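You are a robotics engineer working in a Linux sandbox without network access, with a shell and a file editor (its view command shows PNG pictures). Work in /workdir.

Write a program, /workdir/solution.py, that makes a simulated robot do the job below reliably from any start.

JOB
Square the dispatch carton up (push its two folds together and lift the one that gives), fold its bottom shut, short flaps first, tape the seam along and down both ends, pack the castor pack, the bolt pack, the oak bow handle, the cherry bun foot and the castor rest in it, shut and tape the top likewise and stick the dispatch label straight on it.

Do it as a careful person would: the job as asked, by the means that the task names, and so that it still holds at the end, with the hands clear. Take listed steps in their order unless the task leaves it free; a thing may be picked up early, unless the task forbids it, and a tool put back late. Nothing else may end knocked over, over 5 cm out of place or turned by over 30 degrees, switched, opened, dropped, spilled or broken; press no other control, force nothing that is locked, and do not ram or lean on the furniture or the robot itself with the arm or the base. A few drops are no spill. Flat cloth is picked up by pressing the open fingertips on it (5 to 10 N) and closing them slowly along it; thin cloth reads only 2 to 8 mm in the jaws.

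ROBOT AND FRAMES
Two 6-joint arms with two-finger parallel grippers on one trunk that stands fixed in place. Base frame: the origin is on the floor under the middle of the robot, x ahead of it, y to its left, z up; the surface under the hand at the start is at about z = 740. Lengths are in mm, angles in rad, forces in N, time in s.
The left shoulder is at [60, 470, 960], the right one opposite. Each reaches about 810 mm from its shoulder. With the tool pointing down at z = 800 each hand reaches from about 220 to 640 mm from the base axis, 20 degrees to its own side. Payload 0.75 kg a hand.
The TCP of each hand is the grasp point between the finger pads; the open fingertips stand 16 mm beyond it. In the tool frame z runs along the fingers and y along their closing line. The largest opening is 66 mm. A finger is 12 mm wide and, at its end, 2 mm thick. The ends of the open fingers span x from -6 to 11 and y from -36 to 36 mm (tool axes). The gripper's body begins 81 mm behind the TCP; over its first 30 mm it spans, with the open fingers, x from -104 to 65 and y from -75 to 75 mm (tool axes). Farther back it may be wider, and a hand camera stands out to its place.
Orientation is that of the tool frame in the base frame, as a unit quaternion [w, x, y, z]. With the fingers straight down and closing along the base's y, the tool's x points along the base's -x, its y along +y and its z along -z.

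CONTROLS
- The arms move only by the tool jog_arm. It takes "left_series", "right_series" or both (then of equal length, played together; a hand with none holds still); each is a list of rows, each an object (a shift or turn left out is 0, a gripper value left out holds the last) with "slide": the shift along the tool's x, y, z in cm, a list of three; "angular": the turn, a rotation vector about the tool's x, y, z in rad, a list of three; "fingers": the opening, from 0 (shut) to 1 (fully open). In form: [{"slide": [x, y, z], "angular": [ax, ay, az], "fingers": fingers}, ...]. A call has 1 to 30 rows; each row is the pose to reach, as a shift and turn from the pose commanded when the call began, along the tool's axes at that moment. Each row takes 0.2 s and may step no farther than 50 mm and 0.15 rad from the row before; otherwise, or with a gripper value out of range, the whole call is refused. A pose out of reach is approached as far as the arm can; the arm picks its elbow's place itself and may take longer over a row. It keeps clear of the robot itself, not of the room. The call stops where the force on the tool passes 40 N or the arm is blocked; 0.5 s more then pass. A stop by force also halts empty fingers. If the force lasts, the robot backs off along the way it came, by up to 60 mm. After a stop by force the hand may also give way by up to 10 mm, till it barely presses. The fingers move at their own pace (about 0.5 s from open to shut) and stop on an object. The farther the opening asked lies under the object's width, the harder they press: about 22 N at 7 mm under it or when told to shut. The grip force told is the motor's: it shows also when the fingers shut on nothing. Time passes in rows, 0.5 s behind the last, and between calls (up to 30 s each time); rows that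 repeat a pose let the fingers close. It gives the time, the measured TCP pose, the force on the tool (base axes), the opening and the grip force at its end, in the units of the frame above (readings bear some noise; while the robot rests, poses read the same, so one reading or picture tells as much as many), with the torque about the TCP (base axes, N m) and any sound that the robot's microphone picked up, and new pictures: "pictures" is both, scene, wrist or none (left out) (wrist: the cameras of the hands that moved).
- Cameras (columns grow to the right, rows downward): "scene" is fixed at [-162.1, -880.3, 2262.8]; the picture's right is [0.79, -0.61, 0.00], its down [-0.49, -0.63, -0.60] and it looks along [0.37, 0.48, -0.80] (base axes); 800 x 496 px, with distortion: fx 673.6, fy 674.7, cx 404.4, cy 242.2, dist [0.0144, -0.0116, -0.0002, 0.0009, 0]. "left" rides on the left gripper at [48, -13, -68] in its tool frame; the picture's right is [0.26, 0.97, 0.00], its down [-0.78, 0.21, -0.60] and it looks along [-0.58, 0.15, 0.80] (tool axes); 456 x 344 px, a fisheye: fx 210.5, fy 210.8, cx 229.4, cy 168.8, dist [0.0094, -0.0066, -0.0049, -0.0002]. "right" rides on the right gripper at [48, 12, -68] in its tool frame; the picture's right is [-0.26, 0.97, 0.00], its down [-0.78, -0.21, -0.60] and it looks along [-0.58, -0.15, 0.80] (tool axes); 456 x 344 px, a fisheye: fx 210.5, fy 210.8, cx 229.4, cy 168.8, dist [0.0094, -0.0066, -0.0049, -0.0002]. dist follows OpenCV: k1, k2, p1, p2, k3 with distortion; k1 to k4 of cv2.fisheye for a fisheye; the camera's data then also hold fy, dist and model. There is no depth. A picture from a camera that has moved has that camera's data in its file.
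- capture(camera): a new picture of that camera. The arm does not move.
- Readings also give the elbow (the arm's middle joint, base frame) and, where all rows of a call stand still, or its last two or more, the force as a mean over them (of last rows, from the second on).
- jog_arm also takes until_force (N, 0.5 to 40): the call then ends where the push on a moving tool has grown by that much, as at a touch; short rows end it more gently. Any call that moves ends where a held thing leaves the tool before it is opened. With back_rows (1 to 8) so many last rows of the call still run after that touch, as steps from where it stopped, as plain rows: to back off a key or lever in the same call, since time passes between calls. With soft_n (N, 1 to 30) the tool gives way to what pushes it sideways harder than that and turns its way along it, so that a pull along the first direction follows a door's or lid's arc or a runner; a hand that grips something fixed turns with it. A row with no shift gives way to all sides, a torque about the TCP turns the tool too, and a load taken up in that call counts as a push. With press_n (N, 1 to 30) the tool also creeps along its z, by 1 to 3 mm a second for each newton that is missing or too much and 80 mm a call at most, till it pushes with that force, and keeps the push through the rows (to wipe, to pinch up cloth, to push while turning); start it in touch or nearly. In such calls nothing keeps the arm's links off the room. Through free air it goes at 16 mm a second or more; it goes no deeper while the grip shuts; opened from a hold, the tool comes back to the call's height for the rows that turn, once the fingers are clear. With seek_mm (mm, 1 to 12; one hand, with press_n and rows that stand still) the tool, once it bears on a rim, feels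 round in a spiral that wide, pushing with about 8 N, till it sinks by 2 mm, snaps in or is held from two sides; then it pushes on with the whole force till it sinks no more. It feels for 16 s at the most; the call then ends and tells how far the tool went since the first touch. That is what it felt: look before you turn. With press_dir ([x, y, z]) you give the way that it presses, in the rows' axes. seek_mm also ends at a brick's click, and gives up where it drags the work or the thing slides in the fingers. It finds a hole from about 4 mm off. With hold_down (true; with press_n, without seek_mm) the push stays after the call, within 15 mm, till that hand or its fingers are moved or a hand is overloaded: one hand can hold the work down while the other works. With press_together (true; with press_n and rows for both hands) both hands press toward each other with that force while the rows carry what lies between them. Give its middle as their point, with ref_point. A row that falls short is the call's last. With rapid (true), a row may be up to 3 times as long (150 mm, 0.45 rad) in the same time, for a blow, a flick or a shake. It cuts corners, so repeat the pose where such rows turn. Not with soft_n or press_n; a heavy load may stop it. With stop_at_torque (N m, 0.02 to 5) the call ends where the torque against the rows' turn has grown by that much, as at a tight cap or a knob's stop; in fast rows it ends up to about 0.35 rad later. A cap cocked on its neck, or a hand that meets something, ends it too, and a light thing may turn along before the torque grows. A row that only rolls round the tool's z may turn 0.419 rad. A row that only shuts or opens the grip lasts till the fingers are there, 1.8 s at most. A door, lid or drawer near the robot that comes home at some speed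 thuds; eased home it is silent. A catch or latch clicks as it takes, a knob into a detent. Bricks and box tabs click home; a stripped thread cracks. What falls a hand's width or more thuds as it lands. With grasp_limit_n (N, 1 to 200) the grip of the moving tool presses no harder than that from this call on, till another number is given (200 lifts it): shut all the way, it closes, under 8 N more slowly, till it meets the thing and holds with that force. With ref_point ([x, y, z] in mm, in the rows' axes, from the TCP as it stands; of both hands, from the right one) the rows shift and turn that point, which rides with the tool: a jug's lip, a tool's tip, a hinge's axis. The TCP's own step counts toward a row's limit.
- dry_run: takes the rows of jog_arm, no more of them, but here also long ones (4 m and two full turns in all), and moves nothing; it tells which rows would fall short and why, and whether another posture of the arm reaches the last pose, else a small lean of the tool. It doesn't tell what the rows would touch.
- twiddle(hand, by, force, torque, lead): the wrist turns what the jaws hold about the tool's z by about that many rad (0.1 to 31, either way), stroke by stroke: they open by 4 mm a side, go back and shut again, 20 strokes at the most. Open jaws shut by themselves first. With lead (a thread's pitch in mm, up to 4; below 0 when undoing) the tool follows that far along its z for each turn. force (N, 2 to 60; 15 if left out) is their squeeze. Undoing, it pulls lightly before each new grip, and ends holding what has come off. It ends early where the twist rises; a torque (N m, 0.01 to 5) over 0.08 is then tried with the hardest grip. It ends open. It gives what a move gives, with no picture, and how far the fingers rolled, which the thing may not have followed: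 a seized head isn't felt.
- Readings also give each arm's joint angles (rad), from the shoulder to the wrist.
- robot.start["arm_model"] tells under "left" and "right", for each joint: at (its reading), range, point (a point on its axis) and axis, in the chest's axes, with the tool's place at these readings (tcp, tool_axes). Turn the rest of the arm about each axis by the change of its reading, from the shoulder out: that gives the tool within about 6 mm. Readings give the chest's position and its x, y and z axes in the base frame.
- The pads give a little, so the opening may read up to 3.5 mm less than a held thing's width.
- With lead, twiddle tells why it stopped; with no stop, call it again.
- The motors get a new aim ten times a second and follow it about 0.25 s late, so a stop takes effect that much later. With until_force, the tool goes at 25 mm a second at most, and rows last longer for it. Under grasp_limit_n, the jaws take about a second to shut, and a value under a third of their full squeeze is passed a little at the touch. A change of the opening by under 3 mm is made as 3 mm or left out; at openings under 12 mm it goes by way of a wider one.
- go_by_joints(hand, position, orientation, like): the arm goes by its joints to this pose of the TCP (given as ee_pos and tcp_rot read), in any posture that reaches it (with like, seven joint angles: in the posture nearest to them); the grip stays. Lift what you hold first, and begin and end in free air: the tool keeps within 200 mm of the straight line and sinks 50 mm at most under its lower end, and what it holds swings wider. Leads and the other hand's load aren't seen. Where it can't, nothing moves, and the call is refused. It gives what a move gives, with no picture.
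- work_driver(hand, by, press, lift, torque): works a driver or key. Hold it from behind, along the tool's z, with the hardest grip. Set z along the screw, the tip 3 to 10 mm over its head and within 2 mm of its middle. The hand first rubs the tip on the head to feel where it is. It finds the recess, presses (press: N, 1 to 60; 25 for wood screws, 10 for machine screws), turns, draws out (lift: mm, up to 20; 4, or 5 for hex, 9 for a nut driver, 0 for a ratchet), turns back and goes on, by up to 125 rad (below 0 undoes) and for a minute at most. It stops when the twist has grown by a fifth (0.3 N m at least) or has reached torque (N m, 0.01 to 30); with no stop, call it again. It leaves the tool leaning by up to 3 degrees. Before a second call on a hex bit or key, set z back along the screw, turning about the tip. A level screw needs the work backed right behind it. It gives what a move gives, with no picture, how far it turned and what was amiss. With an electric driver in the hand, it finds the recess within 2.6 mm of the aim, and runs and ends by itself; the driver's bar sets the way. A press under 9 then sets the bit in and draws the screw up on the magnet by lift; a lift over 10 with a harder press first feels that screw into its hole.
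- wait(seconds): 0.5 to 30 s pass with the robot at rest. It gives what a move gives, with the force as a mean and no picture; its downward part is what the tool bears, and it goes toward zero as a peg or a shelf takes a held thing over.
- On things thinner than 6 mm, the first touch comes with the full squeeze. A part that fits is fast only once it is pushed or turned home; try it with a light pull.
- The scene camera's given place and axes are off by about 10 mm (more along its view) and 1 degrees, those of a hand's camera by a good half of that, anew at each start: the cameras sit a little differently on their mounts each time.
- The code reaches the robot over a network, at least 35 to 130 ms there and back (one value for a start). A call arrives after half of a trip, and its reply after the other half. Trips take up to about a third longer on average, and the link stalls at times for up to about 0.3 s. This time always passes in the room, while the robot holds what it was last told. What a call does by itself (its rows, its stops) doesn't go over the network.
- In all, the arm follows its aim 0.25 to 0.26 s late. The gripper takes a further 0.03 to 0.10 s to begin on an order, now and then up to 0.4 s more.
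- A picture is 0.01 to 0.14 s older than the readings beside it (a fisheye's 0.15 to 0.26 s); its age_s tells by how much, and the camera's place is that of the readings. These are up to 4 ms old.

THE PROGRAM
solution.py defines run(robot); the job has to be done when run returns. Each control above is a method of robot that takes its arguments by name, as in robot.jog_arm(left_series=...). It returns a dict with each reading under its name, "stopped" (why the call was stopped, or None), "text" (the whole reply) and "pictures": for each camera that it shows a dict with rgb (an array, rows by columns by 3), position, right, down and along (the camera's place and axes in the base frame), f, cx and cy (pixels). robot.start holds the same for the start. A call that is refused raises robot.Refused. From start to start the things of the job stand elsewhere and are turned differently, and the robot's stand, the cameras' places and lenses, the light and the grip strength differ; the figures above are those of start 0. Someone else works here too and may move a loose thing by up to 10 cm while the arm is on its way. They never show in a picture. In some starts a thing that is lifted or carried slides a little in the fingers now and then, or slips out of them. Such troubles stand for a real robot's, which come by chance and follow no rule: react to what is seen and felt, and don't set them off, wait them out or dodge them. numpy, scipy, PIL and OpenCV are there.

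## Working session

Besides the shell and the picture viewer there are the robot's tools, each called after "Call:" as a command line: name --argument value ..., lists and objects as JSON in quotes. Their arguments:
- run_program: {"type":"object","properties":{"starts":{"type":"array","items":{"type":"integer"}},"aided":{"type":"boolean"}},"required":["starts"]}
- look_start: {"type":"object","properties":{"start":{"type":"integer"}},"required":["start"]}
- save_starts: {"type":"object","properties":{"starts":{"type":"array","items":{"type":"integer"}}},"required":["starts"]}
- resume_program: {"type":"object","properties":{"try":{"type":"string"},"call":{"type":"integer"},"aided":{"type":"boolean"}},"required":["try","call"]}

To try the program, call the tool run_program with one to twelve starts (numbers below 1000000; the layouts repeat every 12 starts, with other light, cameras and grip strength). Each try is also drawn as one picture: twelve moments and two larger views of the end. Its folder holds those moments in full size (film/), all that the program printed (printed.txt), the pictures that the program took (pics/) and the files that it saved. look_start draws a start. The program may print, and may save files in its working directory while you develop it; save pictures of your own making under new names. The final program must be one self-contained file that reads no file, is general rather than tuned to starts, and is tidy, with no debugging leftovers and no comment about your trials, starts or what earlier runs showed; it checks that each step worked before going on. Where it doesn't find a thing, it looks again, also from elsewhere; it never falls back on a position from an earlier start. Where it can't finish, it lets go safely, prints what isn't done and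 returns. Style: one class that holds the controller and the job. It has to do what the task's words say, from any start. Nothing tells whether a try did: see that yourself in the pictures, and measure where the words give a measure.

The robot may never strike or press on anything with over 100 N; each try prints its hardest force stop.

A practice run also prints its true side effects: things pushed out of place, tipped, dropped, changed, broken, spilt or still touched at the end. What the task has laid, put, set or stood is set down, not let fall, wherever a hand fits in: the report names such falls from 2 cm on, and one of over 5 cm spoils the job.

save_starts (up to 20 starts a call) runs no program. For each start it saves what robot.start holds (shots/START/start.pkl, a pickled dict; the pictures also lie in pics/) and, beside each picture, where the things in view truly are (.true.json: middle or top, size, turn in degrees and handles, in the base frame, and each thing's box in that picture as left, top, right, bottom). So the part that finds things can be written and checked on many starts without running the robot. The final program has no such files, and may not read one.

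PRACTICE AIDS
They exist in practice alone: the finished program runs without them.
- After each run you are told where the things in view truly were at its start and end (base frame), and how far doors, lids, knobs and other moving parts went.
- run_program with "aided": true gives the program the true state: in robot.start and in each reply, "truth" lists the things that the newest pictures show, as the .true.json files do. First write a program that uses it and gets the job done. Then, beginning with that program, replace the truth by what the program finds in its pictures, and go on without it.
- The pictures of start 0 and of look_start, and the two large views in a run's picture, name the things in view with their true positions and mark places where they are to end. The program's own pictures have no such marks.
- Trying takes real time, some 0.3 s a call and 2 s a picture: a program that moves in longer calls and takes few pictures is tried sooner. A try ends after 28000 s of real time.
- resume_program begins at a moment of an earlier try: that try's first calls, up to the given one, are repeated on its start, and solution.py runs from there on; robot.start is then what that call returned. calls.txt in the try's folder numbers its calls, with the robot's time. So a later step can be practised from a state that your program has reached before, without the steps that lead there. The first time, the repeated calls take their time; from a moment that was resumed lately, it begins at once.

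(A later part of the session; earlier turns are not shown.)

```bash
cd /workdir; ls; ls dev; ls runs | tail -8; ls runs/027_start10 runs/027_start10/pics | tail -30
```

```text
__pycache__
dev
pics
runs
shots
solution.py
start0
L
core.py
e.py
e1.py
fit1.py
fit2.py
fitk.py
lib.py
mk.sh
mock.py
mont.py
p0.py
p1.py
p2.py
p3.py
resume.txt
zdev.py
021_start10
022_start3
023_start10
024_start3
025_start10
026_start3
027_start10
028_start3
runs/027_start10:
calls.txt
film
film.png
log.txt
pics
printed.txt
rec.pkl
snaps
solution.py
views

runs/027_start10/pics:
049_scene.json
049_scene.png
052_left.json
052_left.png
057_left.json
057_left.png
061_left.json
061_left.png
063_left.json
063_left.png
```

```bash
cd /workdir; cat dev/p0.py; cat dev/p1.py
```

```text
"""Square up, tape, pack, close and label a dispatch carton with two soft arms."""
import cv2
import numpy as np
from scipy.ndimage import gaussian_filter, map_coordinates
from scipy.optimize import least_squares
from scipy.spatial.transform import Rotation


# ---------------------------------------------------------------- geometry (mm, degrees)

def vec(*a):
    return np.array(a, float)


def norm(v):
    return float(np.linalg.norm(v))


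def unit(v):
    return np.asarray(v, float) / norm(v)


def sind(d):
    return np.sin(np.radians(d))


def cosd(d):
    return np.cos(np.radians(d))


def wrap(a, period=360.0):
    return (a + period / 2) % period - period / 2


def heading(v):
    return float(np.degrees(np.arctan2(v[1], v[0])))


def rot(v):
    """Rotation matrix of a rotation vector in radians."""
    return cv2.Rodrigues(np.asarray(v, float))[0]


def rotvec(R):
    return Rotation.from_matrix(R).as_rotvec()


def Rx(d):
    return rot([np.radians(d), 0, 0])


def Ry(d):
    return rot([0, np.radians(d), 0])


def Rz(d):
    return rot([0, 0, np.radians(d)])


def axes(z, y):
    """Orientation with this z axis and its y axis as near to y as can be."""
    z = unit(z)
    y = unit(y - z * np.dot(y, z))
    return np.column_stack([np.cross(y, z), y, z])


X, Y, Z = np.eye(3)
DOWN = axes(-Z, Y)
TABLE = 740.0


def leaning(head, lean, roll=0):
    """Tool tipped from straight down toward a heading; at roll 0 its camera is underneath."""
    return Rz(head) @ Ry(-lean) @ DOWN @ Rz(roll)


# ---------------------------------------------------------------- the arms

HANDS = ("left", "right")
SIDE = {"left": 1, "right": -1}
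UPPER_ARM, FOREARM, HAND, ELBOW_BEND, TIP = 305.9, 300.0, 200.0, 0.1965, 16.0
FULL_OPEN = 66.0
JOINT_LOW = vec(-3.054, -1.815, 0.035, -3.054, -1.833, -3.054)
JOINT_HIGH = vec(3.054, 1.222, 3.107, 3.054, 2.199, 3.054)
STIFFNESS = vec(72, 250, 227, 70, 160, 22)                  # N m / rad
FRICTION = np.radians([0.25, 0.6, 0.58, 0.25, 0.18, 0.4])   # lag behind the command
SAG = np.radians([0, 0.13, 0.15, 0.85, 0.5, 0])             # per N m of own weight
FLEX = np.radians([0, 0, 0, 1.1, 0.5, 0])                   # per N m, unseen by the motors


def shoulder(hand):
    return vec(60, 470 * SIDE[hand], 960)


def forward(hand, q):
    """TCP, tool axes, Jacobian (m, rad) and the joint torques of the arm's own weight."""
    s, base = -SIDE[hand], shoulder(hand)
    waist = rot([0, 0, s * q[0]])
    elbow = base + waist @ rot([0, q[1] + ELBOW_BEND, 0])[:, 2] * UPPER_ARM
    fore = waist @ rot([0, q[1] + q[2], 0])
    wrist = elbow + fore[:, 2] * FOREARM
    rolled = fore @ rot([0, 0, s * q[3]])
    bent = rolled @ rot([0, q[4], 0])
    R = bent @ rot([0, 0, s * q[5]])
    p = wrist + HAND * R[:, 2]
    axis = np.array([s * Z, waist[:, 1], waist[:, 1], s * fore[:, 2], rolled[:, 1], s * R[:, 2]])
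    pivot = np.array([base, base, elbow, wrist, wrist, wrist])
    lever = np.cross(axis, p - pivot) / 1000
    weight = np.zeros(6)
    for newton, place, n in ((8, (base + elbow) / 2, 2), (9, (elbow + wrist) / 2, 3),
                             (9, wrist + 70 * R[:, 2], 6)):
        arm = (place - pivot[:n]) / 1000
        weight[:n] -= newton * (axis[:n, 0] * arm[:, 1] - axis[:n, 1] * arm[:, 0])
    return p, R, np.hstack([lever, axis]).T, weight


def inverse(hand, p, R):
    """Joint angles of both wrist postures; none when the pose is out of reach."""
    s = -SIDE[hand]
    w = p - HAND * R[:, 2] - shoulder(hand)
    d = norm(w)
    if not 60 < d < UPPER_ARM + FOREARM - 0.5:
        return []
    yaw, pitch = np.arctan2(w[1], w[0]), np.arctan2(np.hypot(w[0], w[1]), w[2])
    a = pitch - np.arccos((UPPER_ARM ** 2 + d * d - FOREARM ** 2) / (2 * UPPER_ARM * d))
    b = pitch + np.arccos((FOREARM ** 2 + d * d - UPPER_ARM ** 2) / (2 * FOREARM * d))
    M = (rot([0, 0, yaw]) @ rot([0, b, 0])).T @ R
    bend = np.arccos(np.clip(M[2, 2], -1, 1))
    roll, spin = np.arctan2(M[1, 2], M[0, 2]), np.arctan2(M[2, 1], -M[2, 0])
    return [vec(s * yaw, a - ELBOW_BEND, b - a + ELBOW_BEND, s * wrap(roll + k, 2 * np.pi),
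                sign * bend, s * wrap(spin + k, 2 * np.pi)) for sign, k in ((1, 0), (-1, np.pi))]


def joint_margin(q):
    return float(np.min(np.minimum(q - JOINT_LOW, JOINT_HIGH - q)))


def at_tip(p, R, *rest):
    """Waypoint that puts the fingertips, not the TCP, at p."""
    return (p - TIP * R[:, 2], R, *rest)


# ---------------------------------------------------------------- pictures

def project(cam, points):
    """Pixels of points in a fisheye picture; cam holds the lens, the place p and the axes R."""
    c = (np.asarray(points, float) - cam["p"]) @ cam["R"]
    r = np.hypot(c[..., 0], c[..., 1]) + 1e-9
    t = np.minimum(np.arctan2(r, c[..., 2]), 1.5)
    k, t2 = cam["dist"], t * t
    s = np.where(t < 1.3, t * (1 + t2 * (k[0] + t2 * (k[1] + t2 * (k[2] + t2 * k[3])))), 2 * t) / r
    return np.stack([cam["f"] * s * c[..., 0] + cam["cx"], cam["fy"] * s * c[..., 1] + cam["cy"]], -1)


def sample(image, uv, order=1):
    return map_coordinates(image, [uv[..., 1], uv[..., 0]], order=order, cval=0)


def edge_points(edges, spacing):
    """Points, directions and outward normals along edges (from, to, outward)."""
    rows = []
    for a, b, out in edges:
        n = max(2, round(norm(b - a) / spacing))
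        rows += [(a + (b - a) * (k + 0.5) / n, unit(b - a), out) for k in range(n)]
    return tuple(np.array(rows).transpose(1, 0, 2))


def edge_normals(cam, P, T, N):
    u = project(cam, P)
    t = project(cam, P + T) - u
    n = np.stack([-t[..., 1], t[..., 0]], -1) / (np.linalg.norm(t, axis=-1, keepdims=True) + 1e-9)
    return u, n * np.sign(((project(cam, P + N) - u) * n).sum(-1, keepdims=True))


def find_edges(cam, image, mask, P, T, N, reach, least=12):
    """Where the image falls off most steeply, within reach pixels across each edge point."""
    u, n = edge_normals(cam, P, T, N)
    s = np.arange(-reach - 1.5, reach + 1.6, 0.5)
    uv = u[:, None] + s[None, :, None] * n[:, None]
    v, m = sample(image, uv), sample(mask, uv, 0) > 0
    fall = (v[:, :-4] - v[:, 4:]) * (m[:, :-4] & m[:, 4:])
    s = s[2:-2]
    k = np.clip((fall * (1 - 0.3 * (s / reach) ** 2)).argmax(1), 1, len(s) - 2)
    a, b, c = (fall[np.arange(len(k)), k + d] for d in (-1, 0, 1))
    shift = s[k] + np.clip(0.25 * (a - c) / np.minimum(a - 2 * b + c, -1e-6), -0.5, 0.5)
    seen = m[:, m.shape[1] // 2]
    return u + shift[:, None] * n, n, seen & (b > least) & (a > 0) & (c > 0), seen


def fill(cam, solids, grow=0):
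    """Mask of convex solids, each given by its corners."""
    mask = np.zeros(cam["rgb"].shape[:2], np.uint8)
    k = np.linspace(0, 1, 5)[:, None, None, None]
    for corners in solids:
        corners = np.asarray(corners, float)
        uv = project(cam, corners[None, None] * k + corners[None, :, None] * (1 - k)).reshape(-1, 2)
        cv2.fillConvexPoly(mask, cv2.convexHull(np.round(uv * 8).astype(np.int32)), 1, shift=3)
    return cv2.dilate(mask, np.ones((2 * grow + 1,) * 2, np.uint8)) > 0


def nudged(cam, x):
    """The camera shifted by x[:3] mm and turned by x[3:] mrad."""
    return dict(cam, p=cam["p"] + x[:3], R=rot(x[3:] / 1000) @ cam["R"])


def grid(*ranges):
    return np.stack(np.meshgrid(*ranges, indexing="ij"), -1).reshape(-1, len(ranges))


def contrast(cam, image, mask, P, T, N, gap):
    """Mean fall of the image across edge points; P may hold many guesses at once."""
    u, n = edge_normals(cam, P, T, N)
    a, b = u - gap * n, u + gap * n
    return ((sample(image, a) - sample(image, b)) * sample(mask, a, 0) * sample(mask, b, 0)).mean(-1)


def resect(cam, image, mask, model, reaches, spread):
    """Camera pose that lays a model's edges on the picture, its information matrix, and the
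    share of the edge points in view that agree."""
    P, T, N = model
    x = np.zeros(6)
    for reach in reaches:
        U, n, ok, seen = find_edges(nudged(cam, x), image, mask, P, T, N, reach)
        fit = least_squares(
            lambda x: np.r_[((project(nudged(cam, x), P[ok]) - U[ok]) * n[ok]).sum(1), x / spread * reach / 6],
            x, loss="cauchy", f_scale=reach / 5, max_nfev=15)
        x = fit.x
    J = fit.jac[:-6]
    return nudged(cam, x), J.T @ J, np.sum(np.abs(fit.fun[:-6]) < 1) / max(seen.sum(), 40)


def tan_image(rgb):
    return gaussian_filter(rgb[..., 0].astype(float) - rgb[..., 2], 0.6)


# ---------------------------------------------------------------- the things

LENGTH, WIDTH, HEIGHT, FLAP, BOARD = 240.0, 170.0, 101.0, 85.0, 3.5
REACH = 136.0                       # from the walls' middle to the edge of a straight flap
BENCH = vec(390, -80, 135)          # x, y and heading of the seam where both arms work best


def finger_edges():
    edges = []
    for s in (-1, 1):
        edges += [(vec(-1, 33 * s, 16), vec(7, 33 * s, 16), Z)] * 4
        edges += [(vec(-3, 33 * s, 16), vec(-12, 33 * s, -34), -X),
                  (vec(8, 35 * s, 16), vec(20, 46 * s, -34), vec(1, s, 0))]
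    return edge_points(edges, 2.6)


def finger_solids(opening):
    rings = [(17, -4, 9, 3), (-40, -14, 24, 17), (-52, -16, 28, 40), (-85, -20, 28, 40)]
    return [[(x, s * (opening / 2 + y), z) for z, x0, x1, thick in pair for x in (x0, x1) for y in (0, thick)]
            for s in (-1, 1) for pair in zip(rings, rings[1:])]


def flat_edges():
    """Outline of the flat carton about the middle of the wall that it lies on."""
    edges = [(vec(-45, 120, 3.5), vec(45, 120, 3.5), Y), (vec(-45, -290, 12), vec(45, -290, 12), -Y)]
    for s in (-1, 1):
        edges += [(vec(136 * s, -285, 13.5), vec(136 * s, -55, 13.5), s * X),
                  (vec(136 * s, -42, 3.5), vec(136 * s, 115, 3.5), s * X),
                  (vec(55 * s, 118, 3.5), vec(131 * s, 118, 3.5), Y),
                  (vec(55 * s, -288, 13.5), vec(131 * s, -288, 13.5), -Y)]
    return edge_points(edges, 7)


def placed(model, p, R):
    P, T, N = model
    return P @ R.T + p, T @ R.T, N @ R.T


class Trouble(Exception):
    """A step could not be done."""


class CartonJob:
    """The controller of both arms and the job that they do."""

    def __init__(self, robot):
        self.robot = robot
        self.now = dict(robot.start)
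        self.offset = {h: np.zeros(6) for h in HANDS}     # joint zeros, rad
        self.mount = {h: np.zeros(6) for h in HANDS}      # camera mount errors, mm and mrad
        self.lead = {h: np.zeros(6) for h in HANDS}       # friction that is being made up for
        self.trim = {h: np.zeros(6) for h in HANDS}
        self.load = {h: None for h in HANDS}              # weight in N and its place in the tool
        self.lens, self.sent, self.plan, self.goal = {}, {}, {}, {}
        for h in HANDS:
            self.lens[h] = self.as_view(h, robot.start["pictures"][h])
            self.take_as_is(h)
        self.init_job()

    # ------------------------------------------------------------ readings

    def read_pose(self, h):
        w, x, y, z = self.now[h + "_tcp_rot"]
        return vec(*self.now[h + "_ee_pos"]), Rotation.from_quat([x, y, z, w]).as_matrix()

    def read_joints(self, h):
        told = np.delete(vec(*self.now[h + "_joint angles"]), 2)
        return self.nearest(h, *self.read_pose(h), told, strict=False)

    def joints(self, h):
        q = self.read_joints(h)
        return q + self.offset[h] + FLEX * forward(h, q)[3]

    def pose(self, h):
        """Where the TCP truly is."""
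        return forward(h, self.joints(h))[:2]

    def tip(self, h):
        p, R = self.pose(h)
        return p + TIP * R[:, 2]

    def width(self, h):
        return float(self.now[h + "_grip_width"])

    def force(self, h):
        return vec(*self.now[h + "_force"])

    # ------------------------------------------------------------ motion

    @staticmethod
    def nearest(h, p, R, q, strict=True):
        found = [q + wrap(k - q, 2 * np.pi) for k in inverse(h, p, R)]
        if found:
            return min(found, key=lambda k: np.abs(k - q).sum())
        if strict:
            raise Trouble(f"the {h} hand cannot reach {np.round(p)}")
        return q

    def take_as_is(self, h):
        """After a stop the robot holds the measured pose: plan on from there."""
        q = self.read_joints(h)
        self.sent[h] = forward(h, q - SAG * forward(h, q)[3])[:2]
        self.plan[h] = self.joints(h)
        opening = self.goal[h][2] if h in self.goal else FULL_OPEN
        self.goal[h] = (*self.pose(h), opening, np.zeros(3))
        self.lead[h] = np.zeros(6)

    def command(self, h, q, push):
        """The pose to ask for so that the soft joints come to q and the tool pushes so."""
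        _, R, J, weight = forward(h, q)
        self.lead[h] = np.clip(self.lead[h] + 3 * (q - self.plan[h]), -FRICTION, FRICTION)
        self.plan[h] = q
        wrench = np.r_[push, 0, 0, 0]
        if self.load[h]:
            newton, place = self.load[h]
            wrench = wrench + newton * np.r_[Z, np.cross(R @ place, Z) / 1000]
        q = q - self.offset[h] - (FLEX + SAG) * weight + J.T @ wrench / STIFFNESS
        q = np.clip(q + self.lead[h] + self.trim[h], JOINT_LOW + 0.02, JOINT_HIGH - 0.02)
        q[2] = max(q[2], ELBOW_BEND + 0.12)
        return forward(h, q)[:2]

    def call(self, name, **args):
        reply = getattr(self.robot, name)(**args)
        self.now.update(reply)
        return reply

    def play(self, paths, hold=0, **options):
        """Run rows (p, R, opening, push) of true poses; tells whether they ran to the end."""
        count = max(len(path) for path in paths.values()) + hold
        solved = {}
        for h, path in paths.items():
            q, solved[h] = self.plan[h], []
            for way in path + path[-1:] * (count - len(path)):
                q = self.nearest(h, way[0], way[1], q)
                if joint_margin(q) < -0.1:
                    raise Trouble(f"the {h} arm cannot turn far enough at {np.round(way[0])}")
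                solved[h].append((q, way))
        rows = {h: [] for h in paths}
        last = {h: self.sent[h] for h in paths}
        for k in range(count):
            poses = {h: self.command(h, solved[h][k][0], solved[h][k][1][3]) for h in paths}
            n = max(self.steps(last[h], poses[h], 49, 0.148) for h in paths)
            for h in paths:
                self.goal[h] = solved[h][k][1]
                rows[h] += [(*self.between(last[h], poses[h], (i + 1) / n), self.goal[h][2])
                            for i in range(n)]
            last = poses
        for k in range(0, len(next(iter(rows.values()))), 30):
            series = {}
            for h in paths:
                p0, R0 = self.sent[h]
                series[h + "_series"] = [
                    {"slide": (R0.T @ (p - p0) / 10).tolist(), "angular": rotvec(R0.T @ R).tolist(),
                     "fingers": float(np.clip(g / FULL_OPEN, 0, 1))} for p, R, g in rows[h][k:k + 30]]
            reply = self.call("jog_arm", **series, **options)
            for h in paths:
                self.sent[h] = rows[h][k:k + 30][-1][:2]
            if reply["stopped"]:
                for h in paths:
                    self.take_as_is(h)
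                return False
        return True

    @staticmethod
    def steps(a, b, shift, turn):
        return max(1, int(np.ceil(max(norm(b[0] - a[0]) / shift, norm(rotvec(b[1] @ a[1].T)) / turn))))

    @staticmethod
    def between(a, b, k):
        return a[0] + k * (b[0] - a[0]), rot(k * rotvec(b[1] @ a[1].T)) @ a[1]

    def move(self, ways, step=36, **options):
        """Straight lines through waypoints (p, R, opening, push); the hands keep in step.
        An opening that is left out stays as it is, a push that is left out is none."""
        paths, last = {h: [] for h in ways}, {h: self.goal[h] for h in ways}
        for k in range(max(len(w) for w in ways.values())):
            ahead = {}
            for h, w in ways.items():
                p, R, g, push = (*w[min(k, len(w) - 1)], None, None)[:4]
                ahead[h] = (vec(*p), R, last[h][2] if g is None else g,
                            np.zeros(3) if push is None else vec(*push))
            n = max(max(self.steps(last[h], ahead[h], step, min(0.12, step / 150)),
                        int(norm(ahead[h][3] - last[h][3]) * 2 / step)) for h in ways)
            for h, (_, _, g, push) in ahead.items():
                paths[h] += [(*self.between(last[h], ahead[h], i / n), g,
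                              last[h][3] + (push - last[h][3]) * i / n) for i in range(1, n + 1)]
            last = ahead
        return self.play(paths, **options)

    def posture(self, h, p, R):
        """Joint angles for a pose, with the forearm rolled as little as can be."""
        found = [q for q in inverse(h, p, R) if joint_margin(q) > 0.03]
        if not found:
            raise Trouble(f"the {h} hand cannot reach {np.round(p)}")
        return min(found, key=lambda q: abs(q[3]))

    def swing(self, ends, **options):
        """Go to waypoints through free air along straight lines of the joints."""
        paths, n = {}, 1
        qs = {h: self.posture(h, w[0], w[1]) for h, w in ends.items()}
        for h, q in qs.items():
            probe = [forward(h, self.plan[h] + (q - self.plan[h]) * k / 8) for k in range(9)]
            n = max(n, int(np.abs(q - self.plan[h]).max() / 0.2) + 1,
                    *(-(-self.steps(a, b, 44 / 20, 0.135 / 20) * 8 // 20) for a, b in zip(probe, probe[1:])))
        for h, q in qs.items():
            g = ends[h][2] if len(ends[h]) > 2 else self.goal[h][2]
            paths[h] = [(*forward(h, self.plan[h] + (q - self.plan[h]) * k / n)[:2], g, np.zeros(3))
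                        for k in range(1, n + 1)]
        return self.play(paths, **options)

    def grip(self, openings, rows=3, **options):
        return self.play({h: [(*self.goal[h][:2], g, self.goal[h][3])] * rows
                          for h, g in openings.items()}, **options)

    def jump(self, h, p, R):
        """The robot's own joint move, which also makes the commanded pose known."""
        q = self.posture(h, p, R)
        self.sent[h] = self.command(h, q, np.zeros(3))
        self.goal[h] = (p, R, self.goal[h][2], np.zeros(3))
        x, y, z, w = Rotation.from_matrix(self.sent[h][1]).as_quat().tolist()
        reply = self.call("go_by_joints", hand=h, position=self.sent[h][0].tolist(),
                          orientation=[w, x, y, z], like=np.insert(q, 2, 0).tolist())
        if reply["stopped"]:
            self.take_as_is(h)

    # ------------------------------------------------------------ cameras

    def as_view(self, h, picture):
        p, R = self.read_pose(h)
        view = {k: picture[k] for k in ("rgb", "f", "fy", "cx", "cy", "dist")}
        looks = np.array([picture["right"], picture["down"], picture["along"]], float).T
        u, _, w = np.linalg.svd(R.T @ looks)
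        q = self.read_joints(h)
        view.update(hand=h, q=q + FLEX * forward(h, q)[3], opening=self.width(h),
                    seat=(R.T @ (vec(*picture["position"]) - p), u @ w))
        return view

    def look(self, h):
        return self.as_view(h, self.call("capture", camera=h)["pictures"][h])

    def view_pose(self, h, target, eye, head, up=10):
        """Tool pose that has the camera at eye, with target a little over the picture's middle
        and the picture's lower edge toward the heading."""
        place, looks = self.lens[h]["seat"]
        R = axes(target - eye, Rz(head) @ X) @ Rx(-up) @ looks.T
        return eye - R @ place, R
```

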